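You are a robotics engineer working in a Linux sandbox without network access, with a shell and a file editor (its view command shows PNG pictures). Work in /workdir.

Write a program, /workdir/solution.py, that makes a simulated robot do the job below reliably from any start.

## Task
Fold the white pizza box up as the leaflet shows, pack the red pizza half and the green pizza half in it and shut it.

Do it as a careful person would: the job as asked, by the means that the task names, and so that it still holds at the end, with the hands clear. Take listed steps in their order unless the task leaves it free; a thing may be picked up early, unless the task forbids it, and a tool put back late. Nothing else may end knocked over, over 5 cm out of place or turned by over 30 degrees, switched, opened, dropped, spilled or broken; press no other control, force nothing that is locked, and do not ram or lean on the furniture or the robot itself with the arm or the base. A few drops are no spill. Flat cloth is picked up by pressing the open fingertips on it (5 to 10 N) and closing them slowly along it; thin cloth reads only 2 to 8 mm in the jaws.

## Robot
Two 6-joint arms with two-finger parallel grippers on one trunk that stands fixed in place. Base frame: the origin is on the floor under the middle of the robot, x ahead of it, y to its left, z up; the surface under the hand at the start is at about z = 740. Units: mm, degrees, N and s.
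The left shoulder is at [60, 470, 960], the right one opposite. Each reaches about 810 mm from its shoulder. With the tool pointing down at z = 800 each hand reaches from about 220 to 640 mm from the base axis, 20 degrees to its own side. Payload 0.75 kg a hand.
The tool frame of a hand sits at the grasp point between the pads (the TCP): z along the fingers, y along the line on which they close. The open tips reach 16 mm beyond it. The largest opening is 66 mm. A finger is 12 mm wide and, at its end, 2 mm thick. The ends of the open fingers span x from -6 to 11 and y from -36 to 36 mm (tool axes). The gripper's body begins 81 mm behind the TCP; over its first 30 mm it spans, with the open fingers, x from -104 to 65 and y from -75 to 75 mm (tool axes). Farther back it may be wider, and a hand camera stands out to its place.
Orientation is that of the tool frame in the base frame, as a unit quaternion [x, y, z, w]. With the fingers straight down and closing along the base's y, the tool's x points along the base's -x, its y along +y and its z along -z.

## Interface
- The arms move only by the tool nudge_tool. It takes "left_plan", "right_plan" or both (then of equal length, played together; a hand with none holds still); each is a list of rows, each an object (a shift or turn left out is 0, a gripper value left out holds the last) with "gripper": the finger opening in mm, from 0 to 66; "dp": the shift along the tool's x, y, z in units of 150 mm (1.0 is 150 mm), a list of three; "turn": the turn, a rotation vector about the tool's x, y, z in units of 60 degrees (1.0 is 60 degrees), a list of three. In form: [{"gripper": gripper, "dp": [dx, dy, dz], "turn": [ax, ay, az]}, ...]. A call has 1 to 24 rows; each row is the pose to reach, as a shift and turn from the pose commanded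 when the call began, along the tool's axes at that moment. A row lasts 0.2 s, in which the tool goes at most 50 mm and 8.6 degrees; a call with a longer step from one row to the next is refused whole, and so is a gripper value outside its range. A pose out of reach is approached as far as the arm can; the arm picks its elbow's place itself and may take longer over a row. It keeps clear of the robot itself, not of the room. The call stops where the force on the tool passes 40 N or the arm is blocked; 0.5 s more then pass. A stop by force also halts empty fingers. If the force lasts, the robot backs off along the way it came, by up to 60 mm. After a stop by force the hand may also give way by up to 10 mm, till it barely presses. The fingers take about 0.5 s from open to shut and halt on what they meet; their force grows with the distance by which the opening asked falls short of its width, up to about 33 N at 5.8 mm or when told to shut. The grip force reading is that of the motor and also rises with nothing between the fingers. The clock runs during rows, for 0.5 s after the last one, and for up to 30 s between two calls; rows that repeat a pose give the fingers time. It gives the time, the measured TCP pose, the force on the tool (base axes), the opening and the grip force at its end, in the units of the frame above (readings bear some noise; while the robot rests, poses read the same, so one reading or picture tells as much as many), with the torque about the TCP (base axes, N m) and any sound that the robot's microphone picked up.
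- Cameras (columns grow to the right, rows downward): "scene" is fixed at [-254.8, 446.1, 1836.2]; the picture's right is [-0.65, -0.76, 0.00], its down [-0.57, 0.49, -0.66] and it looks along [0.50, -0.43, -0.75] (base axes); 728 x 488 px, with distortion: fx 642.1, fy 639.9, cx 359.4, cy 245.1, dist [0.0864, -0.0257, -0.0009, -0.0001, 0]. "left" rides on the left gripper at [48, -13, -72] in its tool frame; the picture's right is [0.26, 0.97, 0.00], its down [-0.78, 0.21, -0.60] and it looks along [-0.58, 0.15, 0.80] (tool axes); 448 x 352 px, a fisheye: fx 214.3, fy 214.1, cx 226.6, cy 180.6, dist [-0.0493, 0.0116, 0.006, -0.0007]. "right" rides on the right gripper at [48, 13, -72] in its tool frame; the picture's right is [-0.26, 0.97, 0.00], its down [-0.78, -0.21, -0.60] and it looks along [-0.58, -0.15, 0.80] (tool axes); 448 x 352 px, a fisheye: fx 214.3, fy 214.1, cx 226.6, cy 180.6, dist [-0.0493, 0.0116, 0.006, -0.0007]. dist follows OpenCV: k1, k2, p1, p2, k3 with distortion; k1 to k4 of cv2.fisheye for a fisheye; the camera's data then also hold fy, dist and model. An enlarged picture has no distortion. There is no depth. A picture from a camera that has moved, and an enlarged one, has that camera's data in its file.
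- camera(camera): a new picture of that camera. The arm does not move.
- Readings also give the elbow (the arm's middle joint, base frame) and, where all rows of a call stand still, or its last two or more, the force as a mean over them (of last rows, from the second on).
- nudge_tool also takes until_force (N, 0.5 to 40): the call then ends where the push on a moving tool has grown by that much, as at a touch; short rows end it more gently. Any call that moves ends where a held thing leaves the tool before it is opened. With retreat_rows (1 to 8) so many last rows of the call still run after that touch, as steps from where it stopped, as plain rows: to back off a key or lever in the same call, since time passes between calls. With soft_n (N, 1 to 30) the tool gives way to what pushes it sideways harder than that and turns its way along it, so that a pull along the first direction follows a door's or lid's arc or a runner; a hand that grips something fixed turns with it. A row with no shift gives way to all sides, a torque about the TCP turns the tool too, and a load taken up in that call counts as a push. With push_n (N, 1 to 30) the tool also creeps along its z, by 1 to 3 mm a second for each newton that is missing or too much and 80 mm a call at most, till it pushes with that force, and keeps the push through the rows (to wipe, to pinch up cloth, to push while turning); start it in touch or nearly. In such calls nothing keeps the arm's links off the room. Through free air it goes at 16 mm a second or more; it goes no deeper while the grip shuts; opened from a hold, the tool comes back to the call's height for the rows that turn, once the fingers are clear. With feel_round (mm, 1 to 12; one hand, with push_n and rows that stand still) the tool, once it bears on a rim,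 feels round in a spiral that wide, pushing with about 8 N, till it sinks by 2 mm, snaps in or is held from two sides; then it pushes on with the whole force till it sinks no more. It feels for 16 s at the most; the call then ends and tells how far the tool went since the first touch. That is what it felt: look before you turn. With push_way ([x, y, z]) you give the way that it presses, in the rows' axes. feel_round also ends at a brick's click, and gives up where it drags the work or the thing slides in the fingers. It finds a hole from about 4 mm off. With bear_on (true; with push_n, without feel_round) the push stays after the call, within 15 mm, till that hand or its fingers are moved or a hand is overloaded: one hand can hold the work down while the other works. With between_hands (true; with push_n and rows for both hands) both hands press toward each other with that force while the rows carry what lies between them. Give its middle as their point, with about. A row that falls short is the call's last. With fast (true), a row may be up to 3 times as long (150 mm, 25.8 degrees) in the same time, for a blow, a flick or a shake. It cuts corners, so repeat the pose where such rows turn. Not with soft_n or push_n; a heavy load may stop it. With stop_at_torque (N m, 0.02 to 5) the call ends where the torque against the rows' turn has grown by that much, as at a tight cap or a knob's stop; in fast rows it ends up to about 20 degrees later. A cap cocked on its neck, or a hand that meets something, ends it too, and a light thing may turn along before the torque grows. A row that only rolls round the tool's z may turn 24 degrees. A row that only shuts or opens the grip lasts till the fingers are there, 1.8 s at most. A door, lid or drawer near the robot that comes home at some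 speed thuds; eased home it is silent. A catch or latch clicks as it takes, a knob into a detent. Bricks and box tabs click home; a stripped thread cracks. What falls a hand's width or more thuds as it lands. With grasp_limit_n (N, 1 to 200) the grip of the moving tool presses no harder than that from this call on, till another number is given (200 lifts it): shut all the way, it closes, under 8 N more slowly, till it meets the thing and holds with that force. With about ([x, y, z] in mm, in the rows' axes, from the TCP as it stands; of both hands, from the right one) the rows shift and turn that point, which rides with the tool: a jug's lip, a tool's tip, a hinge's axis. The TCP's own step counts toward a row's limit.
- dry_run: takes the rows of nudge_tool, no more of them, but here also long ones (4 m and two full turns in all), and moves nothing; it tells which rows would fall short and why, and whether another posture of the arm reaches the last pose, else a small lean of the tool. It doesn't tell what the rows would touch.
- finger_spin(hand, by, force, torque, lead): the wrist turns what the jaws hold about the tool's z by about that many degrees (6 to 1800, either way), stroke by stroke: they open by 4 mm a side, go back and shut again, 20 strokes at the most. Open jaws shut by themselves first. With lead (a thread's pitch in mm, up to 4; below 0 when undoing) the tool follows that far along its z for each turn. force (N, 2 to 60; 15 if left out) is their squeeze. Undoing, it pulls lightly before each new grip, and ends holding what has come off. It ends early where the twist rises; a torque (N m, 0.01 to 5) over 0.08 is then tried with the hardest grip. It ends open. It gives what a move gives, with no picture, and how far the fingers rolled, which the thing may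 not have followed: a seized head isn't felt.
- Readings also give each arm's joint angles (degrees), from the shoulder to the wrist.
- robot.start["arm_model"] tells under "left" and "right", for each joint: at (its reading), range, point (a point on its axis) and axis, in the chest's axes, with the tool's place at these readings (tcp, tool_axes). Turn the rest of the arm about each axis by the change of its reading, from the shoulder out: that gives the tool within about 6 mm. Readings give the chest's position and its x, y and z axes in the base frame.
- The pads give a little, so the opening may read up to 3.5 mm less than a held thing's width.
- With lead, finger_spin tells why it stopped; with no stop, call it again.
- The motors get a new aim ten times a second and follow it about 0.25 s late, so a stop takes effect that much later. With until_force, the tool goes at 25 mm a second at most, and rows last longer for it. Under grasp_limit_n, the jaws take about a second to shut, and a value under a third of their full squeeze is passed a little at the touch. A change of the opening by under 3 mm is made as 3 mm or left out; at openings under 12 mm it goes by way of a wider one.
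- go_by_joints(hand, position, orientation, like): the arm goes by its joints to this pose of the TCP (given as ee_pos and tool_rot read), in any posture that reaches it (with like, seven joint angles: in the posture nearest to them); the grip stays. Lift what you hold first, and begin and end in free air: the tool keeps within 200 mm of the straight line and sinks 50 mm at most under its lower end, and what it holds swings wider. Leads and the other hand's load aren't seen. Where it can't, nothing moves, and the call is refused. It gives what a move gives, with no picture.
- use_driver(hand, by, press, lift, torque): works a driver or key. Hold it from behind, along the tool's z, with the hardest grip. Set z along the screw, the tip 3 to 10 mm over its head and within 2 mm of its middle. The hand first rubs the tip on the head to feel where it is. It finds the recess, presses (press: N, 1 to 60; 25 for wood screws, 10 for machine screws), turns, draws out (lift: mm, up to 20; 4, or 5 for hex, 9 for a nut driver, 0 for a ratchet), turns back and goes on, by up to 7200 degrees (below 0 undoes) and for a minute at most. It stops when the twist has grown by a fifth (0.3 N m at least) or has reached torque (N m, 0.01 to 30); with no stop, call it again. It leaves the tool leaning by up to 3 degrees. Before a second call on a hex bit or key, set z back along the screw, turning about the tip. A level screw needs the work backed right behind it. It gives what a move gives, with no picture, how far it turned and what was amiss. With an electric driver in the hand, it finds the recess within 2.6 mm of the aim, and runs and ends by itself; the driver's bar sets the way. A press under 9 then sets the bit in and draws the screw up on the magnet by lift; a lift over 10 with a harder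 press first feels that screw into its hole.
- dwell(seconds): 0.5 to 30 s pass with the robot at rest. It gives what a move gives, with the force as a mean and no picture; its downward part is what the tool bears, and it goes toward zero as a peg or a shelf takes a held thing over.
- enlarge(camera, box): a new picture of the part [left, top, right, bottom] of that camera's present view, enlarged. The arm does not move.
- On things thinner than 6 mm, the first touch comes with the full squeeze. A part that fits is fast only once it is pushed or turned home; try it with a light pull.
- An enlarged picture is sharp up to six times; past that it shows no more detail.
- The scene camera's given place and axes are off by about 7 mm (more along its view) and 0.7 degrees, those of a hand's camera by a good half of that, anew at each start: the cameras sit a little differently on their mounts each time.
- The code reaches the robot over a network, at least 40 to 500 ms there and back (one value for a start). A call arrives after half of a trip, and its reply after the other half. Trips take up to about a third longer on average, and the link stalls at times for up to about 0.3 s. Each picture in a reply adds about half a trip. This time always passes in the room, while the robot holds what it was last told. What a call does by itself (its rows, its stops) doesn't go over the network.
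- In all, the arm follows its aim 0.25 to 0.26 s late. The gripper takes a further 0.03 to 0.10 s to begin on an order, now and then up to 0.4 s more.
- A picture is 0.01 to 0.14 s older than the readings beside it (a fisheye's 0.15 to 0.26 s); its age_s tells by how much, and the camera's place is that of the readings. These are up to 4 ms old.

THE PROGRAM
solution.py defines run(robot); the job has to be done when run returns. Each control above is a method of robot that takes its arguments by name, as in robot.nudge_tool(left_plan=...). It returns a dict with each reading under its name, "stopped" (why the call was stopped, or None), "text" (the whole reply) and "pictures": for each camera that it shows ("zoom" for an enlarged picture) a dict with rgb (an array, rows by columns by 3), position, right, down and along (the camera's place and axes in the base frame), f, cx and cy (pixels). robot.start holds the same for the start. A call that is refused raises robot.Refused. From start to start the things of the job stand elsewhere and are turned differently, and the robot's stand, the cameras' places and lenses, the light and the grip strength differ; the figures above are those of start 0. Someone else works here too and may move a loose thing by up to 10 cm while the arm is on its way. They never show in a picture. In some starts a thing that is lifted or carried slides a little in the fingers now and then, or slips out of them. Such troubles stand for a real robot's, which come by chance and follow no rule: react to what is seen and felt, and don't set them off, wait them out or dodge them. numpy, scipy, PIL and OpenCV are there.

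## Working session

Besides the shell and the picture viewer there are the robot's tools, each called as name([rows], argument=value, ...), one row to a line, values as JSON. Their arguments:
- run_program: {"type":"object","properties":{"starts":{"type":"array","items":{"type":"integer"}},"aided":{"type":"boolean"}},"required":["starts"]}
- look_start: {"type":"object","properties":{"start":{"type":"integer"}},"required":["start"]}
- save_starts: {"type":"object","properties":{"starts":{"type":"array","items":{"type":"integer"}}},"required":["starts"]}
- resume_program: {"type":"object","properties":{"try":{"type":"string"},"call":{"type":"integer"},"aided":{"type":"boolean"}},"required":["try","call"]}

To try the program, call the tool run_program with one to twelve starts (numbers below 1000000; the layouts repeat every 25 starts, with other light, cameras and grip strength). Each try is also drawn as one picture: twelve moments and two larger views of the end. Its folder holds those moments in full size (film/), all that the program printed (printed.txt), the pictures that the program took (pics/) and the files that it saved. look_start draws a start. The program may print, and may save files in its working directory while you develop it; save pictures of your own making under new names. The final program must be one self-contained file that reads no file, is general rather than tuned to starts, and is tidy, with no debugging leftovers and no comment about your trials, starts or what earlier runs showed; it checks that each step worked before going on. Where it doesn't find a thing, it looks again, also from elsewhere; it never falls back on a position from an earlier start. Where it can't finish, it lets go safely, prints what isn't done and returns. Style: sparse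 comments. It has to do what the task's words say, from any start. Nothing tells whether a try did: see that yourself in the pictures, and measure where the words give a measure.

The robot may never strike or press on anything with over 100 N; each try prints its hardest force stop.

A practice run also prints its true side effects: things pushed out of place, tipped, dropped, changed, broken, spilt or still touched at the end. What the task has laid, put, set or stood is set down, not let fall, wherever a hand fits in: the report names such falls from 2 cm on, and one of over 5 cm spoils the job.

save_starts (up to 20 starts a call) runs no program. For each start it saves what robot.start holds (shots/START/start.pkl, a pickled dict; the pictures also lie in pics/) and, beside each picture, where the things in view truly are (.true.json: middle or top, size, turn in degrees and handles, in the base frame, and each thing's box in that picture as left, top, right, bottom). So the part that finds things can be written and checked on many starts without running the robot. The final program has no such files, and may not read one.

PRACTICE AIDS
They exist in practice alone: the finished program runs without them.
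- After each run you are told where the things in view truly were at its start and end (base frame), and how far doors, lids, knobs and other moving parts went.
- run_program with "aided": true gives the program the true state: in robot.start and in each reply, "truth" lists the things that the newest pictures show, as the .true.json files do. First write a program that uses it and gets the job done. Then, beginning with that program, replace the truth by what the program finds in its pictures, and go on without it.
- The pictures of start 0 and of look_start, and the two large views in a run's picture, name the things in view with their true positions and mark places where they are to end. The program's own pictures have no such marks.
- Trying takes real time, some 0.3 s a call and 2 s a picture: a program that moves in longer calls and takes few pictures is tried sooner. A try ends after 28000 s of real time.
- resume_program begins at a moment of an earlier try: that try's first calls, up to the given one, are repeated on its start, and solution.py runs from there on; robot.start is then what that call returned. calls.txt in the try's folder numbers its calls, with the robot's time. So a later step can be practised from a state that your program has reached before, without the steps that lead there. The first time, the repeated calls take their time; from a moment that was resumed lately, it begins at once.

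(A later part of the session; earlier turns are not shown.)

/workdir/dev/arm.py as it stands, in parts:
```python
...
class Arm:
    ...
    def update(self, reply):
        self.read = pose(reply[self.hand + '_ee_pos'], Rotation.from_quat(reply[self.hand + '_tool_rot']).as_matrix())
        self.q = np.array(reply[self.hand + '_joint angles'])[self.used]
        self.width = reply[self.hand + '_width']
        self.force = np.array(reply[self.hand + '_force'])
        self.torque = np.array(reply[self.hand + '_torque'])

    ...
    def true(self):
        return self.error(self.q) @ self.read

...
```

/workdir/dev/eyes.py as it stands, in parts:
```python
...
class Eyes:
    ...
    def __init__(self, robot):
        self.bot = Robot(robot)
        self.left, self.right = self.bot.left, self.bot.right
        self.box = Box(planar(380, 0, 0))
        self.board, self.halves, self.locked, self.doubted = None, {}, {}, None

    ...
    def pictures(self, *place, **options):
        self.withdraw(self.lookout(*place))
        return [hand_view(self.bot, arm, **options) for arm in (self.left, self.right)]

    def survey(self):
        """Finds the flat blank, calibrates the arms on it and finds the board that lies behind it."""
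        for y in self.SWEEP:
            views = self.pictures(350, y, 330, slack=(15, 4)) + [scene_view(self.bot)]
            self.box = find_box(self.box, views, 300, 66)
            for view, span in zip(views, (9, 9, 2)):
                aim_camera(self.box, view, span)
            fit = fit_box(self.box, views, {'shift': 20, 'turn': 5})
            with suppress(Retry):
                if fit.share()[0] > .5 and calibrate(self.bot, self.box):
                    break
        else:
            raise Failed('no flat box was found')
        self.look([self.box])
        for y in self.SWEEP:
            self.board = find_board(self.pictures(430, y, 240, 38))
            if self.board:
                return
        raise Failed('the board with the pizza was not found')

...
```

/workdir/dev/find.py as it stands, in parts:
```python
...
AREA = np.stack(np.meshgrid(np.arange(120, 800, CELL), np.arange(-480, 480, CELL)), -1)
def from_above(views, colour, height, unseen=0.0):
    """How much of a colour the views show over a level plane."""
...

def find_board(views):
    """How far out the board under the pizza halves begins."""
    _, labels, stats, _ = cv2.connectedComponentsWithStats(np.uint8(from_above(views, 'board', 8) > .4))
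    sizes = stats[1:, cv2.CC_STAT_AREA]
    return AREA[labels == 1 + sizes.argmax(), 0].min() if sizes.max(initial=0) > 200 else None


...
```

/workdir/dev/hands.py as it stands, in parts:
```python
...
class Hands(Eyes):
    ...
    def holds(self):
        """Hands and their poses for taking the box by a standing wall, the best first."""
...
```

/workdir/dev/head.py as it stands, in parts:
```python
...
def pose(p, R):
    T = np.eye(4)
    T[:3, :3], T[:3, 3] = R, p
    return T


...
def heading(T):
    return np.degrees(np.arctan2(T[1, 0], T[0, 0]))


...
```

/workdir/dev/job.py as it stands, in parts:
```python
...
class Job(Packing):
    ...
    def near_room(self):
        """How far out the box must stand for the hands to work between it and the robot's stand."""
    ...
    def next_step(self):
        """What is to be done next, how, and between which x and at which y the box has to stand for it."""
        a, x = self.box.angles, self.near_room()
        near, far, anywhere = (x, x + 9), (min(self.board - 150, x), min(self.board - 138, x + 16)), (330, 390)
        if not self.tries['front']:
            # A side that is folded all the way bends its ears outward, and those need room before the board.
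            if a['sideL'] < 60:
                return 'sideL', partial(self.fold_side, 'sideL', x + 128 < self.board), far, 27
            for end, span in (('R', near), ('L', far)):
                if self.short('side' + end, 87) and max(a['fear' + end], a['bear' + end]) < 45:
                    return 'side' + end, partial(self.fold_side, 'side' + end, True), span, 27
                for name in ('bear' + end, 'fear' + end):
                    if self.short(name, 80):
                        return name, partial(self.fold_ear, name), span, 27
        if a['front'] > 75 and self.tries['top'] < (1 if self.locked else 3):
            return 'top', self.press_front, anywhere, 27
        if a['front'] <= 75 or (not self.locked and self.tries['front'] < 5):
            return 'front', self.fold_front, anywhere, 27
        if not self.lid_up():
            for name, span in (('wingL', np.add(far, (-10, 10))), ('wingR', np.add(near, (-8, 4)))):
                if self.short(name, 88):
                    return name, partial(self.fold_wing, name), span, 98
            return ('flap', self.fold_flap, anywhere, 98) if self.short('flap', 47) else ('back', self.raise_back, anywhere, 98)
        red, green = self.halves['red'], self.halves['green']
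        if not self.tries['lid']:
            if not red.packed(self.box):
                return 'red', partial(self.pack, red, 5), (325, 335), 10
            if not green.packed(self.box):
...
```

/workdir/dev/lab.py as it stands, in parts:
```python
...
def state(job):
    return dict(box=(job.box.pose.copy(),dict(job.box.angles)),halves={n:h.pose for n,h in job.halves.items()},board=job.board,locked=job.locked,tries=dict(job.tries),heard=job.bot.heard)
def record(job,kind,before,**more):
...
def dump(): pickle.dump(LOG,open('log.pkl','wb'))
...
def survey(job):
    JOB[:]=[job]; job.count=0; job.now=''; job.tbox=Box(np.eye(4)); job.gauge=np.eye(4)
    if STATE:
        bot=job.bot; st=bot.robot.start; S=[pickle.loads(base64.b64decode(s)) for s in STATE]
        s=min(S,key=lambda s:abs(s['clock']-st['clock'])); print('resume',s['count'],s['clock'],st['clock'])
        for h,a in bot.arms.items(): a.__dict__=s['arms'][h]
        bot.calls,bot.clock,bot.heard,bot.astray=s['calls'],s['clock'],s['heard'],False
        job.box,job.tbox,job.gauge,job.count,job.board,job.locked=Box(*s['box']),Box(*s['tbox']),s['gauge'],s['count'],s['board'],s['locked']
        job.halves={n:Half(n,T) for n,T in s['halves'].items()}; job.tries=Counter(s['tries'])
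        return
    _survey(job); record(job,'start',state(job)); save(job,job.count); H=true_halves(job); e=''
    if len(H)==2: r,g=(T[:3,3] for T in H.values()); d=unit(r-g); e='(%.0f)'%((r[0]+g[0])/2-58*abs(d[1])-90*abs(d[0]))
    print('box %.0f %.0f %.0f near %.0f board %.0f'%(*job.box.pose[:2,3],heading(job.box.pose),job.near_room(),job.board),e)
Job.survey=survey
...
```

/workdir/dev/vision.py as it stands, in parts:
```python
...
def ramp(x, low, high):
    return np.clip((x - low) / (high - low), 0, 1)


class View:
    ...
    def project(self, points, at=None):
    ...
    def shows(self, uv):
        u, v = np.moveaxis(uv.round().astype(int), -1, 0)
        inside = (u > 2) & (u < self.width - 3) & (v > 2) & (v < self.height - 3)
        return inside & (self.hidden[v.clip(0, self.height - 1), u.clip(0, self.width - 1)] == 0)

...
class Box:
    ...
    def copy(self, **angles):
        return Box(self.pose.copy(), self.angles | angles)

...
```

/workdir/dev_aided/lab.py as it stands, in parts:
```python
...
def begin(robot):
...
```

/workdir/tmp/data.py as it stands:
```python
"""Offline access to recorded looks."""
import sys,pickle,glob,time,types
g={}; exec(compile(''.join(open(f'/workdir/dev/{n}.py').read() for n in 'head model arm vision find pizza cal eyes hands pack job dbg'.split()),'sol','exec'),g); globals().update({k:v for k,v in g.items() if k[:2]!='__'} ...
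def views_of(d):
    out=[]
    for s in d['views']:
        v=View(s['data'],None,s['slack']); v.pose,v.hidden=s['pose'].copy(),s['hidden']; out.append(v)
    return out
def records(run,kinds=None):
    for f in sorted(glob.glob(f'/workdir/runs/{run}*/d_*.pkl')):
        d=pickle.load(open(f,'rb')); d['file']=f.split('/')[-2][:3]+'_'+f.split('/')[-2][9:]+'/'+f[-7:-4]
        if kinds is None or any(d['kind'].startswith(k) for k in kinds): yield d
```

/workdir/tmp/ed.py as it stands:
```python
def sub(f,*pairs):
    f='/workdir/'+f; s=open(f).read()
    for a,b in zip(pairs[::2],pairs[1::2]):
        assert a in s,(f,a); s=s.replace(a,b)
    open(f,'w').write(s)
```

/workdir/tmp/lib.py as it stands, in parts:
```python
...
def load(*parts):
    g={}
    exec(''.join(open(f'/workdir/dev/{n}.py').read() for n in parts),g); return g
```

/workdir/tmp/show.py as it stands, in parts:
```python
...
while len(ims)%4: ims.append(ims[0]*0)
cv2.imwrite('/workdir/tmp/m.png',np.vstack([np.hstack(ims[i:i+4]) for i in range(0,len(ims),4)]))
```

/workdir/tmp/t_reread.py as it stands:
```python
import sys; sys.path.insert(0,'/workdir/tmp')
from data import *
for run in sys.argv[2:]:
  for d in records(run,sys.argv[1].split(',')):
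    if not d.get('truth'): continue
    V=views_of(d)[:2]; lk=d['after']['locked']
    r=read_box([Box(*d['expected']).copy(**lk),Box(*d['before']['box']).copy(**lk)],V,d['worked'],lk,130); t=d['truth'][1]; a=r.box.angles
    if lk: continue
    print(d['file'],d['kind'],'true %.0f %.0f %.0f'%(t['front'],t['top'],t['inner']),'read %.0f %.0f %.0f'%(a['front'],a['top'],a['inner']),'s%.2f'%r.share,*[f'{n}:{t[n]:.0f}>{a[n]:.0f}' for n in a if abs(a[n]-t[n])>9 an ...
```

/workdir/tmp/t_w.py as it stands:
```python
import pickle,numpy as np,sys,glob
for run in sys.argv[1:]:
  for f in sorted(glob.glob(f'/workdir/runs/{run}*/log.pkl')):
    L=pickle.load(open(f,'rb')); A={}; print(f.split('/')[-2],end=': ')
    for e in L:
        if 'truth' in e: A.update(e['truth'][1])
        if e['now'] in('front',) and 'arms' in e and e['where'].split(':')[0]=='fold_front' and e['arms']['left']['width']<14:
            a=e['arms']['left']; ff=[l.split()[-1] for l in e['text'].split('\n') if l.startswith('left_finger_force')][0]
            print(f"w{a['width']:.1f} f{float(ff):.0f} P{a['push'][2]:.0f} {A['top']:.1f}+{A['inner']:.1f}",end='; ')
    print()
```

```bash
cd /workdir && sed -i "s/if not d.get('truth'): continue/if not d.get('truth') or not d['views']: continue/" tmp/t_reread.py && (OMP_NUM_THREADS=1 timeout 550 python3 tmp/t_reread.py front,top 068_start204 068_start212 068_start219 > tmp/a.txt & OMP_NUM_THREADS=1 timeout 550 python3 tmp/t_reread.py front,top 068_start20[1278] 075 076 077; wait; cat tmp/a.txt); ./mk @075_start310/10 @075_start319/30 "STOP='top'"; OMP_NUM_THREADS=1 timeout 250 python3 fake.py 19 10 | tail
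```

```text
068_201/028 front true 90 74 105 read 91 91 91 s0.74
068_202/030 front true 90 78 101 read 90 91 91 s0.79
068_207/028 front true 90 74 105 read 94 91 91 s0.78
075_310/034 front true 90 70 108 read 91 91 91 s0.77
075_310/036 top true 90 70 107 read 91 91 91 s0.91
075_310/040 front true 90 77 102 read 87 50 45 s0.79
075_312/029 front true 90 80 99 read 90 91 91 s0.76
075_319/034 front true 90 79 100 read 90 91 91 s0.77
075_323/027 front true 90 79 100 read 90 91 91 s0.87
076_310/034 front true 52 55 64 read 53 53 64 s0.84
077_319/034 front true 0 2 1 read 3 -0 -1 s0.81
068_204/030 front true 52 36 67 read 51 48 58 s0.76
068_204/033 front true 50 28 76 read 48 51 58 s0.65
068_204/038 front true 50 26 77 read 48 49 60 s0.66
068_204/043 front true 41 26 77 read 53 -0 -0 s0.67 front:41>53
068_204/048 front true 49 25 78 read 45 55 55 s0.63
068_204/053 front true 41 25 78 read 45 56 36 s0.67
068_212/030 front true 50 29 76 read 45 52 61 s0.71
068_212/035 front true 52 32 76 read 52 43 64 s0.88
068_212/038 front true 52 18 69 read 50 52 35 s0.85
068_212/041 front true 52 18 67 read 49 53 35 s0.79
068_212/044 front true 52 18 68 read 49 50 36 s0.86
068_212/047 front true 52 18 70 read 48 50 64 s0.79
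068_219/035 front true 52 41 63 read 52 47 60 s0.81
068_219/038 front true 41 33 68 read 44 54 65 s0.70
068_219/065 front true 18 37 64 read 21 25 73 s0.86
068_219/068 front true 18 37 63 read 21 26 72 s0.88
068_219/071 front true 18 38 64 read 20 27 71 s0.86
068_219/074 front true 18 37 63 read 20 28 70 s0.87
075_start310 call 108 clock 170.9 [['108', '171.2', 's', 'camera']]
075_start319 call 283 clock 459.1 [['283', '459.2', 's', 'camera']]
layout 19Traceback (most recent call last):
  File "/workdir/fake.py", line 92, in <module>
    job.pictures(350,-20,330)
    ~~~~~~~~~~~~^^^^^^^^^^^^^
  File "solution.py", line 1024, in pictures
    self.withdraw(self.lookout(*place))
                  ~~~~~~~~~~~~^^^^^^^^
  File "solution.py", line 991, in lookout
    return {arm: tool_at([x, y + 125 * arm.side, TABLE + height], tilted((lean, -14 * arm.side), (0, 1, 0)))
                                       ^^^^^^^^
AttributeError: 'Arm' object has no attribute 'side'
```

resume_program(try="075_start310", call=108, aided=true)

```text
start 310: the program ran to its end; ended at 593 s after 243 calls; force stops 0; side effects: none; picture: runs/078_start310/film.png
truly, at the start (base frame, mm): white pizza box middle [440.0, -41.0, 741.0], turned -168.0 degrees; red pizza half middle [654.0, -171.0, 756.0], turned -86.0 degrees; white pizza box inside top [441.0, -43.0, 743.0], turned -168.0 degrees; green pizza half middle [648.0, -81.0, 756.0], turned 94.0 degrees; white pizza box inner wall middle [410.0, 99.0, 741.0], turned to 0.0 degrees (shut 90.0, open 0.0); white pizza box right front ear middle [324.0, 30.0, 741.0], turned to -0.0 degrees (shut 90.0, open 0.0); white pizza box wall top middle [416.0, 74.0, 741.0], turned to -0.0 degrees (shut 90.0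, open 0.0); white pizza box front wall middle [421.0, 48.0, 741.0], turned to -0.0 degrees (shut 90.0, open 0.0); white pizza box right side middle [343.0, -62.0, 741.0], turned to -0.0 degrees (shut 90.0, open 0.0); white pizza box left front ear middle [517.0, 72.0, 741.0], turned to -0.0 degrees (shut 90.0, open 0.0); white pizza box left side middle [537.0, -20.0, 741.0], turned to -0.0 degrees (shut 90.0, open 0.0); white pizza box right back ear middle [363.0, -151.0, 741.0], turned to 0.0 degrees (shut 90.0, open 0.0); white pizza box back wall middle [460.0, -131.0, 741.0], turned to -0.0 degrees (shut 90.0, open 0.0); parasol canopy middle [448.0, -535.0, 760.0], turned -90.0 degrees; white pizza box left back ear middle [556.0, -110.0, 741.0], turned to 0.0 degrees (shut 90.0, open 0.0); parasol pole middle [593.0, -560.0, 806.0], turned -90.0 degrees
truly, at the end (base frame, mm): white pizza box middle [379.0, 30.0, 742.0], turned -179.0 degrees; red pizza half middle [654.0, -171.0, 756.0], turned -86.0 degrees; white pizza box inside top [379.0, 28.0, 743.0], turned -179.0 degrees; green pizza half middle [648.0, -81.0, 756.0], turned 94.0 degrees; white pizza box wall top middle [379.0, 96.0, 786.0], turned to 91.5 degrees (shut 90.0, open 0.0); white pizza box front wall middle [379.0, 99.0, 764.0], turned to 89.4 degrees (shut 90.0, open 0.0); white pizza box inner wall middle [379.0, 92.0, 764.0], turned to 87.5 degrees (shut 90.0, open 0.0); white pizza box right side middle [303.0, 29.0, 764.0], turned to 91.6 degrees (shut 90.0, open 0.0); white pizza box lid middle [381.0, -149.0, 742.0], turned to 0.0 degrees (shut 90.0, open 0.0); white pizza box right lid wing middle [292.0, -152.0, 742.0], turned to 0.0 degrees (shut 90.0, open 0.0); white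 pizza box right back ear middle [329.0, -36.0, 763.0], turned to 90.6 degrees (shut 90.0, open 0.0); white pizza box lid flap middle [382.0, -231.0, 742.0], turned to 0.0 degrees (shut 90.0, open 0.0); white pizza box back wall middle [380.0, -62.0, 742.0], turned to -0.1 degrees (shut 90.0, open 0.0); white pizza box left side middle [455.0, 30.0, 764.0], turned to 91.6 degrees (shut 90.0, open 0.0); white pizza box left back ear middle [430.0, -37.0, 763.0], turned to 87.9 degrees (shut 90.0, open 0.0); white pizza box left lid wing middle [470.0, -151.0, 742.0], turned to 0.0 degrees (shut 90.0, open 0.0)
truly, parts that move: white pizza box inner wall turns from 90 (shut) to 0 (open) degrees: 0 at the start, 0 to 110.2 on the way, 87.5 at the end; white pizza box right front ear turns from 90 (shut) to 0 (open) degrees: -0 at the start, -64.4 to 158.3 on the way, 89.6 at the end; white pizza box wall top turns from 90 (shut) to 0 (open) degrees: -0 at the start, -0 to 97.7 on the way, 91.5 at the end; white pizza box front wall turns from 90 (shut) to 0 (open) degrees: -0 at the start, -0 to 90.3 on the way, 89.4 at the end; white pizza box right side turns from 90 (shut) to 0 (open) degrees: -0 at the start, -0 to 156.3 on the way, 91.6 at the end; white pizza box left front ear turns from 90 (shut) to 0 (open) degrees: -0 at the start, -74.4 to 152.3 on the way, 89.6 at the end; white pizza box left side turns from 90 (shut) to 0 (open) degrees: -0 at the start, -0 to 159.4 on the way, 91.6 at the end; white pizza box right back ear turns from 90 (shut) to 0 (open) degrees: 0 at the start, -64.4 to 155.1 on the way, 90.6 at the end
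resume 10 170.9 171.2
sideR: the edge did not come up
13 sideR =-0 ; 16 sideR =93 fearR=-35 bearR=-35 ; 19 bearR =93 ; 22 fearR =92 ; 25 bearL sideL=85 =90 ; 28 fearL =90 ; 32 front =90 top=90 inner=90 sideL=90 c2  !top:80>90 inner:99>90; 34 top =90 c2 ;
```

```bash
cd /workdir && python3 tmp/t_w.py 078; python3 tmp/log.py 078 -r | grep "lift_edge" | cut -c1-130 | head -30
```

```text
078_start310: w12.3 f24 P12 71.1+102.5; w9.9 f24 P12 69.8+108.2; w9.1 f24 P15 69.8+110.2; w9.2 f10 P0 70.2+109.9; w9.8 f9 P-22 80.5+99.9; w9.4 f9 P0 80.6+99.9; 
119 lift_edge:1183 | l tip -91 -6 17 err 2 0 0 P 0 0 0 F -5 6 2 w66 || 0 0 
120 lift_edge:1184 | l tip -91 -5 2 err -4 1 -3 P 16 0 -4 F -15 2 -6 w66 || 0 0 
121 lift_edge:1192 | l tip -44 5 33 err 40 11 10 P 16 0 2 F -1 0 -5 w66 || 1 0 
122 lift_edge:1199 | l tip -99 -8 35 err 0 -2 1 P 0 0 0 F 4 -7 -5 w66 || 1 0 
123 lift_edge:1183 | l tip -91 -7 20 err 2 0 3 P 0 0 0 F -4 6 3 w66 || 1 0 
124 lift_edge:1183 | l tip -93 -8 16 err 0 -0 -0 P 0 0 0 F -3 6 4 w66 || 1 0 
125 lift_edge:1184 | l tip -92 -8 2 err -4 0 -3 P 16 0 -4 F -13 -1 -8 w66 || 1 0 
126 lift_edge:1192 | l tip -44 3 32 err 40 10 9 P 16 0 2 F 0 2 -5 w66 || 2 1 
127 lift_edge:1199 | l tip -100 -10 31 err -1 -2 -1 P 0 0 0 F 5 -8 -5 w66 || 2 1 
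128 lift_edge:1183 | l tip -93 -9 20 err -0 -4 3 P 0 0 0 F 1 -2 3 w66 || 2 1 
129 lift_edge:1183 | l tip -92 -7 18 err 0 -2 2 P 0 0 0 F 1 -2 3 w66 || 2 1 
130 lift_edge:1183 | l tip -93 -6 17 err -0 -1 0 P 0 0 0 F 1 -2 2 w66 || 2 1 
131 lift_edge:1184 | l tip -91 -2 2 err -4 3 -3 P 16 0 -4 F -15 3 -6 w66 || 2 1 
132 lift_edge:1192 | l tip -43 8 31 err 41 13 8 P 16 0 2 F -0 0 -5 w66 || 2 1 
133 lift_edge:1199 | l tip -99 -4 28 err -0 1 -3 P 0 0 0 F 4 -7 -4 w66 || 2 1 
151 lift_edge:1183 | l tip -92 -5 17 err 0 1 0 P 0 0 0 F -4 6 3 w66 || 1 0 
152 lift_edge:1184 | l tip -93 -4 2 err -5 2 -3 P 16 -0 -4 F -19 5 -6 w66 || 1 0 
153 lift_edge:1192 | l tip -43 4 33 err 41 10 10 P 16 -0 2 F -0 -0 -5 w66 || 1 0 
154 lift_edge:1199 | l tip -100 -5 33 err -1 1 -0 P 0 0 0 F 4 -7 -5 w66 || 1 0 
155 lift_edge:1183 | l tip -94 -5 18 err -1 3 1 P 0 0 0 F -5 5 4 w66 || 1 0 
156 lift_edge:1183 | l tip -95 -6 17 err -2 2 0 P 0 0 0 F -4 7 2 w66 || 1 0 
157 lift_edge:1183 | l tip -94 -8 17 err -1 -0 1 P 0 0 0 F -4 6 3 w66 || 1 0 
158 lift_edge:1184 | l tip -87 -7 4 err 1 1 -0 P 16 -0 -4 F -15 5 -0 w66 || 2 0 
159 lift_edge:1192 | l tip -83 -9 23 err 1 -1 0 P 16 -0 2 F -13 2 -6 w66 || 3 -1 sideR=25
160 lift_edge:1192 | l tip -78 -9 30 err 3 -1 2 P 16 -0 2 F -15 6 -3 w66 || 3 -1 sideR=36
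161 lift_edge:1199 | l tip -99 -10 31 err -0 -2 -2 P 0 0 0 F 5 -7 -4 w66 || 3 -1 sideR=15
303 lift_edge:1183 | l tip 7 137 18 err 0 1 -0 P 0 0 0 F 5 -6 -5 w66 || 2 0 
304 lift_edge:1184 | l tip 0 129 2 err -6 -2 -4 P 0 -16 -4 F -0 10 -7 w66 || 2 0 
305 lift_edge:1192 | l tip 3 120 32 err -3 -6 6 P 0 -16 2 F -3 13 -2 w66 || 3 -1 inner=15 top=19 front=3
306 lift_edge:1192 | l tip 2 105 45 err -4 -18 13 P 0 -16 2 F -0 6 -2 w66 || 3 -1 top=46 front=0
```

```bash
cd /workdir && sed -n '/^class View/,/^class Box/p' dev/vision.py; cat > tmp/t_table.py <<'E'
import sys; sys.path.insert(0,'/workdir/tmp')
from data import *
ims=[]
for run in sys.argv[1:]:
  for d in records(run,['survey']):
    V=views_of(d); P=np.stack(np.meshgrid(np.arange(100,500,1.5),np.arange(300,-300,-1.5),[740.]),-1)[:,:,0]
    tot=0;cnt=1e-3
    for v in V:
        uv=v.project(P); s=v.shows(uv); im=cv2.remap(v.data['rgb'],uv[...,0].astype('f4'),uv[...,1].astype('f4'),1)*s[...,None].astype(float); tot=tot+im; cnt=cnt+s[...,None]
    im=np.uint8(tot/cnt)[...,::-1].copy()
    for x in (150,200,250): cv2.line(im,(int((x-100)/1.5),0),(int((x-100)/1.5),25),(0,255,0))
    cv2.putText(im,d['file'],(5,390),0,.5,(0,255,255),1); ims.append(im)
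cv2.imwrite('/workdir/tmp/m.png',np.hstack(ims))
E
python3 tmp/t_table.py 075_start310 075_start319 075_start300 068_start208 068_start201
```

```text
class View:
    """A picture, its camera's pose, and the pixels that the robot itself hides."""

    def __init__(self, picture, place=None, slack=(7.0, .7)):
        self.data, self.slack = picture, slack
        self.rgb = picture['rgb'].astype(np.float32)
        axes = np.array([picture['right'], picture['down'], picture['along']]).T
        self.given = pose(picture['position'], Rotation.from_matrix(axes).as_matrix())
        self.pose = self.given if place is None else place @ self.given
        self.pale = cv2.GaussianBlur(self.rgb.min(axis=2), (0, 0), .7) + 12
        self.height, self.width = self.pale.shape
        r, g, b = np.moveaxis(cv2.GaussianBlur(self.rgb, (0, 0), 1) + 1, -1, 0)
        self.colours = {'card': ramp(b / r, .58, .76) * ramp(r / g, .65, .8) * ramp(g, 30, 60),
                        'red': ramp(r / g, 1.85, 2.4) * ramp(r, 35, 55),
                        'green': ramp(g / r, .92, 1.15) * ramp(g / b, 1.25, 1.6) * ramp(g, 25, 45),
                        'board': ramp(b / r, 1.2, 1.7) * ramp(g / r, 1.2, 1.7) * ramp(b, 25, 45)}
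        self.hidden = np.zeros(self.pale.shape, np.uint8)
        if picture.get('model') == 'fisheye':
            rows, columns = np.indices(self.pale.shape)
            self.hidden[np.hypot(columns - picture['cx'], rows - picture['cy']) > 1.0 * picture['f']] = 1

    def project(self, points, at=None):
        data, at = self.data, self.pose if at is None else at
        x, y, z = np.moveaxis((points - at[:3, 3]) @ at[:3, :3], -1, 0)
        if data.get('model') == 'fisheye':
            r = np.hypot(x, y) + 1e-9
            angle = np.arctan2(r, z)
            scale = angle * np.polyval([*data['dist'][::-1], 1], np.minimum(angle, 1.3) ** 2) / r
            x, y = x * scale, y * scale
        else:
            x, y = x / np.maximum(z, 1), y / np.maximum(z, 1)
            if data.get('model') == 'radial':
                k1, k2, p1, p2, k3 = data['dist']
                r2 = np.minimum(x * x + y * y, 1.5)
                scale = 1 + r2 * (k1 + r2 * (k2 + r2 * k3))
                x, y = (x * scale + 2 * p1 * x * y + p2 * (r2 + 2 * x * x),
                        y * scale + 2 * p2 * x * y + p1 * (r2 + 2 * y * y))
        return np.stack([data['f'] * x + data['cx'], data.get('fy', data['f']) * y + data['cy']], -1)

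    def hide(self, hulls, margin=3):
        mask = np.zeros_like(self.hidden)
        for hull in hulls:
            points = np.vstack([t * hull[:, None] + (1 - t) * hull for t in (.25, .5)]).reshape(-1, 3)
            ahead = unit(points - self.pose[:3, 3]) @ self.pose[:3, 2] > .15
            if ahead.sum() > 2:
                cv2.fillConvexPoly(mask, cv2.convexHull(self.project(points[ahead]).round().astype(np.int32)), 1)
        self.hidden |= cv2.dilate(mask, np.ones((2 * margin + 1,) * 2, np.uint8))

    def shows(self, uv):
        u, v = np.moveaxis(uv.round().astype(int), -1, 0)
        inside = (u > 2) & (u < self.width - 3) & (v > 2) & (v < self.height - 3)
        return inside & (self.hidden[v.clip(0, self.height - 1), u.clip(0, self.width - 1)] == 0)

    def normals(self, points, along, out, at=None):
        """The pixels of edge points and the edges' outward normals in the picture."""
        uv = self.project(points, at)
        n = unit(self.project(points + .3 * along, at) - uv + 1e-9)[:, ::-1] * [1, -1]
        return uv, n * np.sign(((self.project(points + .3 * out, at) - uv) * n).sum(1))[:, None]


def find_edges(image, uv, n, reach, either=False):
    """How far out along each normal the picture falls from bright to dark, and how steeply."""
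    s = np.arange(-reach - 1, reach + 1.1, .5)
    profile = sample(image, uv[:, None] + s[:, None] * n[:, None])
    fall = (profile[:, :-2] - profile[:, 2:]) / np.maximum(profile[:, :-2], profile[:, 2:]) ** .5
    fall = fall / profile.max(1)[:, None] ** .5
    fall = np.where(np.reshape(either, (-1, 1)), abs(fall), fall)
    s = s[1:-1]
    k = np.argmax(np.minimum(fall, .25 + .3 * fall) * np.exp(-.7 * (s / reach) ** 2), 1).clip(1, len(s) - 2)
    a, b, c = (fall[np.arange(len(k)), k + i] for i in (-1, 0, 1))
    return s[k] + .5 * np.clip(.5 * (a - c) / np.minimum(a - 2 * b + c, -1e-6), -1, 1), b


def finger_edges(width):
    """Points on the fingers' outline as their own camera sees it, with tangents and outward ways."""
    lines = [((-1.4, 0, 16.5), (8.2, 0, 16.5), 8, (0, -1, 1)), ((-1.4, 0, 16.5), (-13.8, 3.4, -18.5), 14, (-1, -1, 0)),
             ((8.2, 2.8, 16.5), (14.3, 15.5, -13.5), 14, (1, 1, .3))]
    rows = np.array([(np.add(a, np.subtract(b, a) * t) + [0, width / 2, 0], unit(np.subtract(b, a)), out)
                     for a, b, count, out in lines for t in np.linspace(.12, .88, count)])
    return np.moveaxis(np.vstack([rows, rows * [1, -1, 1]]), 1, 0)


def fit_mount(view, arm):
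    """How the hand camera sits on its mount, from the fingers' outline: estimate and information matrix."""
    points, along, out = finger_edges(arm.width)
    mount = inv(arm.read) @ view.given
    dark = 1000 / (cv2.GaussianBlur(view.rgb.max(axis=2), (0, 0), .6) + 25)
    coarse = np.log(cv2.GaussianBlur(dark, (0, 0), 1.5))
    shifts = np.stack(np.meshgrid(*[np.arange(-24, 25, 2)] * 2), -1).reshape(-1, 1, 2)
    options = []
    for depth in range(-15, 16, 3):
        uv, n = view.normals(points, along, out, mount @ small([0, 0, depth, 0, 0, 0]))
        score = np.clip(sample(coarse, uv + shifts - 3 * n) - sample(coarse, uv + shifts + 3 * n), -.3, .4).sum(1)
        options.append((score.max(), [*(-.47 * shifts[score.argmax(), 0]), depth, 0, 0, 0]))
    x = np.array(max(options)[1], float)
    bright = -1000 / dark
    prior = np.diag(1 / MOUNT_SPREAD ** 2)
    for reach in (6, 4, 3, 2, 2):
        uv, n = view.normals(points, along, out, mount @ small(x))
        d, strength = find_edges(bright - bright.min() + 20, uv, n, reach)
        J = np.stack([((view.project(points, mount @ small(x + .01 * e)) - uv) * n).sum(1) / .01 for e in np.eye(6)], 1)
        w = (strength > .02) / (1 + (d / (.25 * reach)) ** 2)
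        information = J.T @ (J * w[:, None])
        x = x + np.linalg.solve(information + prior, J.T @ (w * d) - prior @ x)
    return x, information


MOUNT_SPREAD = np.array([3, 3, 6, .25, .25, .25])


class Box:
```

View /workdir/tmp/m.png

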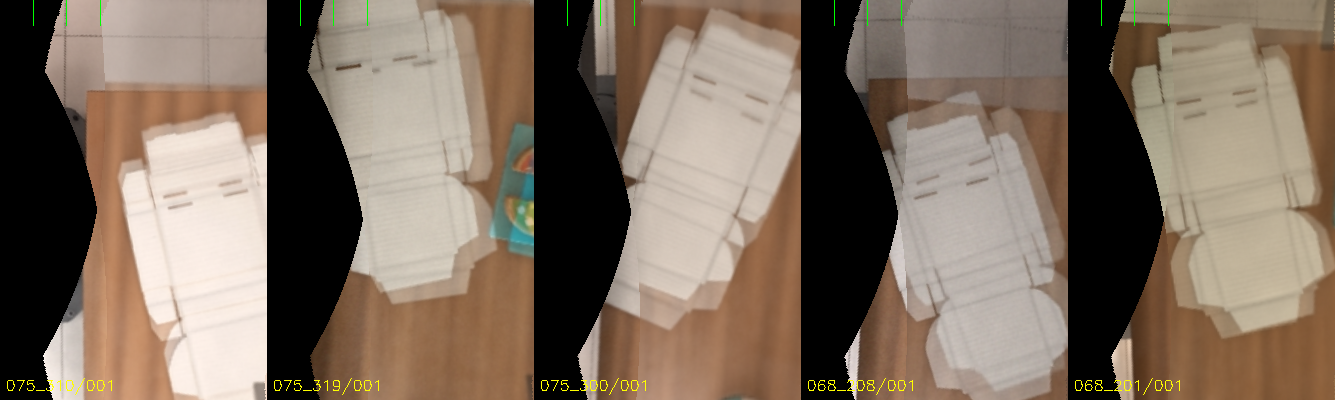

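```bash
cd /workdir && cat > tmp/t_table2.py <<'E'
import sys; sys.path.insert(0,'/workdir/tmp')
from data import *
import glob
seen=set(); ims=[]
for f in sorted(glob.glob('/workdir/runs/06[678]*')+glob.glob('/workdir/runs/075*')):
    run=f.split('/')[-1]
    for d in records(run,['sideL']):
        V=views_of(d)
        for v in V:
            r, g_, b = np.moveaxis(cv2.GaussianBlur(v.rgb, (0, 0), 1) + 1, -1, 0); v.colours['wood']=ramp(r/b,1.4,1.8)
        m=from_above(V,'wood',0)>.5
        xs=AREA[0,:,0][m.sum(0)>10]; ys=AREA[:,0,1][m[:,:90].sum(1)>10]
        print(run,int(run[9:])%25,'near',xs.min(),'left',ys.max(),'board',d['after']['board']); ims.append(np.uint8(m[::-1]*255)); break
cv2.imwrite('/workdir/tmp/m.png',np.vstack([np.hstack(ims[:9]),np.hstack(ims[-9:])]))
E
python3 tmp/t_table2.py; python3 - <<'E'
import json,glob
for k in range(25):
    for f in glob.glob(f'/workdir/shots/{k}/pics/*scene*.true.json'):
        T=json.load(open(f)); T=T if isinstance(T,list) else T.get('things',T)
        print(k,[ [round(v) for v in x['centre'][:2]] for x in T if 'canopy' in x['name']],end='; ')
E
```

```text
066_start206 6 near 248.0 left 172.0 board 532.0
067_start203 3 near 244.0 left 272.0 board 536.0
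067_start210 10 near 256.0 left 176.0 board 584.0
067_start213 13 near 228.0 left 272.0 board 504.0
067_start219 19 near 188.0 left 272.0 board 464.0
068_start200 0 near 244.0 left 268.0 board 532.0
068_start201 1 near 256.0 left 284.0 board 536.0
068_start202 2 near 248.0 left 224.0 board 532.0
068_start204 4 near 248.0 left 176.0 board 532.0
068_start207 7 near 240.0 left 176.0 board 516.0
068_start208 8 near 244.0 left 176.0 board 548.0
068_start212 12 near 240.0 left 224.0 board 520.0
068_start219 19 near 188.0 left 272.0 board 464.0
075_start300 0 near 232.0 left 268.0 board 532.0
075_start304 4 near 252.0 left 176.0 board 536.0
075_start310 10 near 268.0 left 176.0 board 584.0
075_start312 12 near 248.0 left 224.0 board 520.0
075_start319 19 near 216.0 left 272.0 board 480.0
075_start323 23 near 244.0 left 176.0 board 520.0
0 [[398, -435]]; 1 [[398, -435]]; 2 [[398, -485]]; 3 []; 4 []; 5 []; 6 []; 7 [[398, -535]]; 8 []; 9 []; 10 []; 11 []; 12 []; 13 []; 14 []; 15 []; 16 []; 17 []; 18 []; 19 []; 20 []; 21 []; 22 []; 23 []; 24 []; 
```

```bash
cd /workdir && python3 - <<'E'
import sys; sys.path.insert(0,'tmp')
from ed import sub
sub('dev/find.py','''def find_board(views):
    """How far out the board under the pizza halves begins."""
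    _, labels, stats, _ = cv2.connectedComponentsWithStats(np.uint8(from_above(views, 'board', 8) > .4))
    sizes = stats[1:, cv2.CC_STAT_AREA]
    return AREA[labels == 1 + sizes.argmax(), 0].min() if sizes.max(initial=0) > 200 else None''','''def near_edge(views, colour, height):
    """How far out the largest patch of a colour begins, or 0 if there is none."""
    _, labels, stats, _ = cv2.connectedComponentsWithStats(np.uint8(from_above(views, colour, height) > .4))
    sizes = stats[1:, cv2.CC_STAT_AREA]
    return AREA[labels == 1 + sizes.argmax(), 0].min() if sizes.max(initial=0) > 200 else 0''')
sub('dev/vision.py',"""                        'board': ""","""                        'wood': ramp(r / b, 1.4, 1.8) * ramp(r, 25, 45),
                        'board': """)
sub('dev/eyes.py',"""        for y in self.SWEEP:
            self.board = find_board(self.pictures(430, y, 240, 38))""","""        self.edge = near_edge(self.pictures(290, self.SWEEP[0], 300, 0), 'wood', 0)
        for y in self.SWEEP:
            self.board = near_edge(self.pictures(430, y, 240, 38), 'board', 8)""",
"self.board, self.halves, self.locked, self.doubted = None, {}, {}, None","self.edge, self.board, self.halves, self.locked, self.doubted = 0, 0, {}, {}, None",
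"and finds the board that lies behind it.","and finds where the table and the pizza's board begin.")
sub('dev/job.py',"""        near, far, anywhere = (x, x + 9), (min(self.board - 150, x), min(self.board - 138, x + 16)), (330, 390)
""","""        far, anywhere = (min(self.board - 150, x), min(self.board - 138, x + 16)), (330, 390)
        # A fingertip needs some table to stand on beside the near side.
        near = max(x, min(self.edge + 134, self.board - 150)) + np.array([0, 9])
""","np.add(near, (-8, 4))","near + (-8, 4)",
"self.fold_front, anywhere, 27","self.fold_front, anywhere, 32","self.press_front, anywhere, 27","self.press_front, anywhere, 32")
sub('dev/lab.py',"board=job.board,","board=job.board,edge=job.edge,","        job.halves={n:Half","        job.edge=s.get('edge',0); job.halves={n:Half","near %.0f board %.0f'%(*job.box.pose[:2,3],heading(job.box.pose),job.near_room(),job.board),e)","near %.0f edge %.0f board %.0f'%(*job.box.pose[:2,3],heading(job.box.pose),job.near_room(),job.edge,job.board),e)")
E
sed -n 80,125p fake.py
```

```text
    print('layout',i)
    s=pickle.load(open(f'/workdir/shots/{i}/start.pkl','rb')); T={}
    for f in glob.glob(f'/workdir/shots/{i}/pics/*.true.json'):
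        d=json.load(open(f))
        for x in (d if isinstance(d,list) else d.get('things',d)): T[x['name']]=x
    job=Job(types.SimpleNamespace(start=s)); JOB[:]=[job]; job.now=''; job.gauge=np.eye(4)
    job.box=truth_box(T.values())
    job.halves={n:Half(n,pose(np.array(T[n+' pizza half']['centre'])-8*UP,rot(UP*np.radians(T[n+' pizza half']['yaw'])))) for n in('red','green')}
    r,gr=(h.pose[:3,3] for h in job.halves.values()); d=unit(r-gr); job.board=(r[0]+gr[0])/2-58*abs(d[1])-90*abs(d[0])
    OBST={h.name:np.vstack([h.outline(),h.outline()-16*UP]) for h in job.halves.values()}
    OBST['board']=apply(pose((r+gr)/2,job.halves['red'].pose[:3,:3]),block((-90,90),(-58,58),(-8,0)))
    if 'parasol canopy' in T: OBST['parasol']=block((-52,52),(-52,52),(-20,22))+T['parasol canopy']['centre']
    job.pictures(350,-20,330)
    if PACK:
        job.box=Box(planar(330,10,0),dict.fromkeys(HINGES,91)|dict(back=44,lid=3,flap=55)); job.locked=LOCKED; job.tries['top']=1
    else:
        try: _calibrate(job.bot,job.box)
        except AttributeError: pass
        except Retry as e: print('  cal',e)
        look(job); job.pictures(430,-20,240,38)
    if 'sweep' in sys.argv:
        for y in job.SWEEP:
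            for p in ((350,y,330),(340,y,330),(430,y,240,38),(480,y,300,30),(300,y,300,0),(480,-20,240,38)): job.pictures(*p)
    if 'first' in sys.argv:
        job.next_step=lambda n=job.next_step: n() if job.tries['place']<1 else None
    try: job.do()
    except Failed as e: print('FAILED',e)
```

```bash
cd /workdir && sed -i "s/^    job.pictures(350,-20,330)/    job.pictures(350,-20,330); job.pictures(290,-20,300,0); job.edge=260 if job.board>545 else 200/" fake.py && ./mk && (OMP_NUM_THREADS=1 timeout 550 python3 fake.py 10 8 19 > tmp/a.txt 2>&1 & OMP_NUM_THREADS=1 timeout 550 python3 fake.py 0 4 13 2>&1 | tail -30; wait; tail -40 tmp/a.txt)
```

```text
layout 0
   plan FETCH red right lean 38 side 2 twist 5 x up -0.62
layout 4
   plan FETCH red left lean 44 side 4 twist 5 x up -0.69
   plan FETCH green right lean 40 side 2 twist 0 x up -0.64
layout 13
layout 10
   plan FETCH green right lean 44 side 2 twist 0 x up -0.69
layout 8
   plan FETCH red right lean 44 side 4 twist 5 x up -0.69
layout 19
  ** fold_ear:1461 left q5<12 left q5<16
  ** fold_ear:1464 left q5<12
  ** turn_up:1218<fold_panel:1242<fold_wing:1555 gap 8 cam-f+
```

```bash
cd /workdir && python3 - <<'E'
import pickle
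f='/workdir/runs/076_start310/ck_34.pkl'; s=pickle.load(open(f,'rb')); s['box'][1].update(top=53,inner=64,fearR=90); pickle.dump(s,open(f,'wb'))
E
./mk @068_start202/61 @076_start310/34 "STOP='top'"; head -3 runs/076_start310/calls.txt
```

```text
068_start202 call 598 clock 1088.4 [['598', '1089.0', 's', 'camera']]
076_start310 call 346 clock 569.8 [['346', '570.0', 's', 'camera']]
1 5.6 s nudge_tool
2 6.4 s nudge_tool
3 7.6 s nudge_tool
```

resume_program(try="076_start310", call=346, aided=true)

```text
start 310: the program ran to its end; ended at 657 s after 55 calls; force stops 0; side effects: none; picture: runs/079_start310/film.png
truly, at the start (base frame, mm): white pizza box middle [440.0, -41.0, 741.0], turned -168.0 degrees; red pizza half middle [654.0, -171.0, 756.0], turned -86.0 degrees; white pizza box inside top [441.0, -43.0, 743.0], turned -168.0 degrees; green pizza half middle [648.0, -81.0, 756.0], turned 94.0 degrees; white pizza box inner wall middle [410.0, 99.0, 741.0], turned to 0.0 degrees (shut 90.0, open 0.0); white pizza box right front ear middle [324.0, 30.0, 741.0], turned to -0.0 degrees (shut 90.0, open 0.0); white pizza box wall top middle [416.0, 74.0, 741.0], turned to -0.0 degrees (shut 90.0, open 0.0); white pizza box front wall middle [421.0, 48.0, 741.0], turned to -0.0 degrees (shut 90.0, open 0.0); white pizza box right side middle [343.0, -62.0, 741.0], turned to -0.0 degrees (shut 90.0, open 0.0); white pizza box left front ear middle [517.0, 72.0, 741.0], turned to -0.0 degrees (shut 90.0, open 0.0); white pizza box left side middle [537.0, -20.0, 741.0], turned to -0.0 degrees (shut 90.0, open 0.0); white pizza box right back ear middle [363.0, -151.0, 741.0], turned to 0.0 degrees (shut 90.0, open 0.0); white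 pizza box back wall middle [460.0, -131.0, 741.0], turned to -0.0 degrees (shut 90.0, open 0.0); parasol canopy middle [448.0, -535.0, 760.0], turned -90.0 degrees; white pizza box left back ear middle [556.0, -110.0, 741.0], turned to 0.0 degrees (shut 90.0, open 0.0); parasol pole middle [593.0, -560.0, 806.0], turned -90.0 degrees
truly, at the end (base frame, mm): white pizza box middle [375.0, 28.0, 742.0], turned -179.0 degrees; red pizza half middle [654.0, -171.0, 756.0], turned -86.0 degrees; white pizza box inside top [375.0, 26.0, 743.0], turned -179.0 degrees; green pizza half middle [648.0, -81.0, 756.0], turned 94.0 degrees; white pizza box wall top middle [375.0, 94.0, 786.0], turned to 91.9 degrees (shut 90.0, open 0.0); white pizza box front wall middle [375.0, 97.0, 764.0], turned to 89.4 degrees (shut 90.0, open 0.0); white pizza box inner wall middle [375.0, 90.0, 764.0], turned to 87.2 degrees (shut 90.0, open 0.0); white pizza box right side middle [300.0, 27.0, 764.0], turned to 91.7 degrees (shut 90.0, open 0.0); white pizza box lid middle [377.0, -151.0, 742.0], turned to 0.0 degrees (shut 90.0, open 0.0); white pizza box right lid wing middle [288.0, -154.0, 742.0], turned to 0.1 degrees (shut 90.0, open 0.0); white pizza box right back ear middle [326.0, -38.0, 763.0], turned to 91.4 degrees (shut 90.0, open 0.0); white pizza box lid flap middle [378.0, -232.0, 742.0], turned to 0.0 degrees (shut 90.0, open 0.0); white pizza box back wall middle [376.0, -64.0, 742.0], turned to -0.0 degrees (shut 90.0, open 0.0); white pizza box left side middle [451.0, 29.0, 764.0], turned to 91.7 degrees (shut 90.0, open 0.0); white pizza box left back ear middle [426.0, -38.0, 763.0], turned to 88.8 degrees (shut 90.0, open 0.0); white pizza box left lid wing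 middle [466.0, -152.0, 742.0], turned to 0.1 degrees (shut 90.0, open 0.0)
truly, parts that move: white pizza box inner wall turns from 90 (shut) to 0 (open) degrees: 0 at the start, 0 to 110.2 on the way, 87.2 at the end; white pizza box right front ear turns from 90 (shut) to 0 (open) degrees: -0 at the start, -0 to 94.1 on the way, 89.6 at the end; white pizza box wall top turns from 90 (shut) to 0 (open) degrees: -0 at the start, -0 to 98.4 on the way, 91.9 at the end; white pizza box front wall turns from 90 (shut) to 0 (open) degrees: -0 at the start, -0 to 90 on the way, 89.4 at the end; white pizza box right side turns from 90 (shut) to 0 (open) degrees: -0 at the start, -0 to 92 on the way, 91.7 at the end; white pizza box left front ear turns from 90 (shut) to 0 (open) degrees: -0 at the start, -0 to 90.3 on the way, 89.6 at the end; white pizza box left side turns from 90 (shut) to 0 (open) degrees: -0 at the start, -0 to 92 on the way, 91.7 at the end; white pizza box right back ear turns from 90 (shut) to 0 (open) degrees: 0 at the start, 0 to 91.5 on the way, 91.4 at the end
resume 34 569.8 570.0
   stop 373 fold_front:1530 row 3 (left hand): the held thing left the tool; the co
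38 front =90 top=90 inner=90 c2  !top:81>90 inner:98>90; 40 top =90 c2 ;
```

resume_program(try="068_start202", call=598, aided=true)

```text
start 202: the program ran to its end; ended at 1135 s after 24 calls; force stops 0; side effects: none; picture: runs/080_start202/film.png
truly, at the start (base frame, mm): white pizza box middle [411.0, 93.0, 741.0], turned 173.0 degrees; red pizza half middle [598.0, -167.0, 756.0], turned -90.0 degrees; white pizza box inside top [411.0, 91.0, 743.0], turned 173.0 degrees; green pizza half middle [597.0, -77.0, 756.0], turned 90.0 degrees; white pizza box lid flap middle [378.0, -165.0, 741.0], turned to 0.0 degrees (shut 90.0, open 0.0); white pizza box lid middle [389.0, -84.0, 741.0], turned to -0.0 degrees (shut 90.0, open 0.0); white pizza box left lid wing middle [476.0, -98.0, 741.0], turned to 0.0 degrees (shut 90.0, open 0.0); white pizza box right side middle [313.0, 105.0, 741.0], turned to -0.0 degrees (shut 90.0, open 0.0); white pizza box right lid wing middle [300.0, -76.0, 741.0], turned to 0.0 degrees (shut 90.0, open 0.0); white pizza box right front ear middle [325.0, 199.0, 741.0], turned to -0.0 degrees (shut 90.0, open 0.0); white pizza box back wall middle [400.0, 2.0, 741.0], turned to -0.0 degrees (shut 90.0, open 0.0); white pizza box front wall middle [423.0, 184.0, 741.0], turned to -0.0 degrees (shut 90.0, open 0.0); white pizza box right back ear middle [302.0, 15.0, 741.0], turned to 0.0 degrees (shut 90.0, open 0.0); white pizza box wall top middle [426.0, 209.0, 741.0], turned to -0.0 degrees (shut 90.0, open 0.0); white pizza box left back ear middle [498.0, -10.0, 741.0], turned to 0.0 degrees (shut 90.0, open 0.0); white pizza box inner wall middle [429.0, 235.0, 741.0], turned to -0.0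 degrees (shut 90.0, open 0.0)
truly, at the end (base frame, mm): white pizza box inside top [337.0, 11.0, 743.0], turned 179.0 degrees; white pizza box wall top middle [339.0, 78.0, 786.0], turned to 94.6 degrees (shut 90.0, open 0.0); white pizza box front wall middle [339.0, 82.0, 764.0], turned to 89.4 degrees (shut 90.0, open 0.0); white pizza box inner wall middle [339.0, 75.0, 764.0], turned to 85.4 degrees (shut 90.0, open 0.0); white pizza box lid middle [337.0, 5.0, 783.0], turned to 95.6 degrees (shut 90.0, open 0.0); white pizza box lid flap middle [338.0, 70.0, 762.0], turned to 82.8 degrees (shut 90.0, open 0.0); white pizza box right lid wing middle [265.0, 9.0, 766.0], turned to 89.3 degrees (shut 90.0, open 0.0); white pizza box right side middle [261.0, 14.0, 764.0], turned to 90.1 degrees (shut 90.0, open 0.0); white pizza box back wall middle [336.0, -58.0, 764.0], turned to 87.4 degrees (shut 90.0, open 0.0); white pizza box left side middle [414.0, 11.0, 764.0], turned to 89.9 degrees (shut 90.0, open 0.0); toy serving board middle [597.0, -120.0, 744.0], turned 90.0 degrees; parasol canopy middle [398.0, -485.0, 760.0], turned -90.0 degrees
truly, parts that move: white pizza box lid flap turns from 90 (shut) to 0 (open) degrees: 0 at the start, 0 to 96.6 on the way, 82.8 at the end; white pizza box lid turns from 90 (shut) to 0 (open) degrees: -0 at the start, -0.1 to 95.6 on the way, 95.6 at the end; white pizza box left lid wing turns from 90 (shut) to 0 (open) degrees: 0 at the start, 0 to 154.6 on the way, 89.3 at the end; white pizza box right side turns from 90 (shut) to 0 (open) degrees: -0 at the start, -0 to 155.7 on the way, 90.1 at the end; white pizza box right lid wing turns from 90 (shut) to 0 (open) degrees: 0 at the start, 0 to 154.2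 on the way, 89.3 at the end; white pizza box right front ear turns from 90 (shut) to 0 (open) degrees: -0 at the start, -62.5 to 156.4 on the way, 89.6 at the end; white pizza box back wall turns from 90 (shut) to 0 (open) degrees: -0 at the start, -0.6 to 91.3 on the way, 87.4 at the end; white pizza box front wall turns from 90 (shut) to 0 (open) degrees: -0 at the start, -0 to 90.7 on the way, 89.4 at the end
resume 61 1088.4 1089.0
64 lid back=87 =97 flap=84 wingR=90 [ 4. -4. -0.] ; The box is folded, packed and shut.
```

```bash
cd /workdir && ./mk
```

```text
(no output)
```

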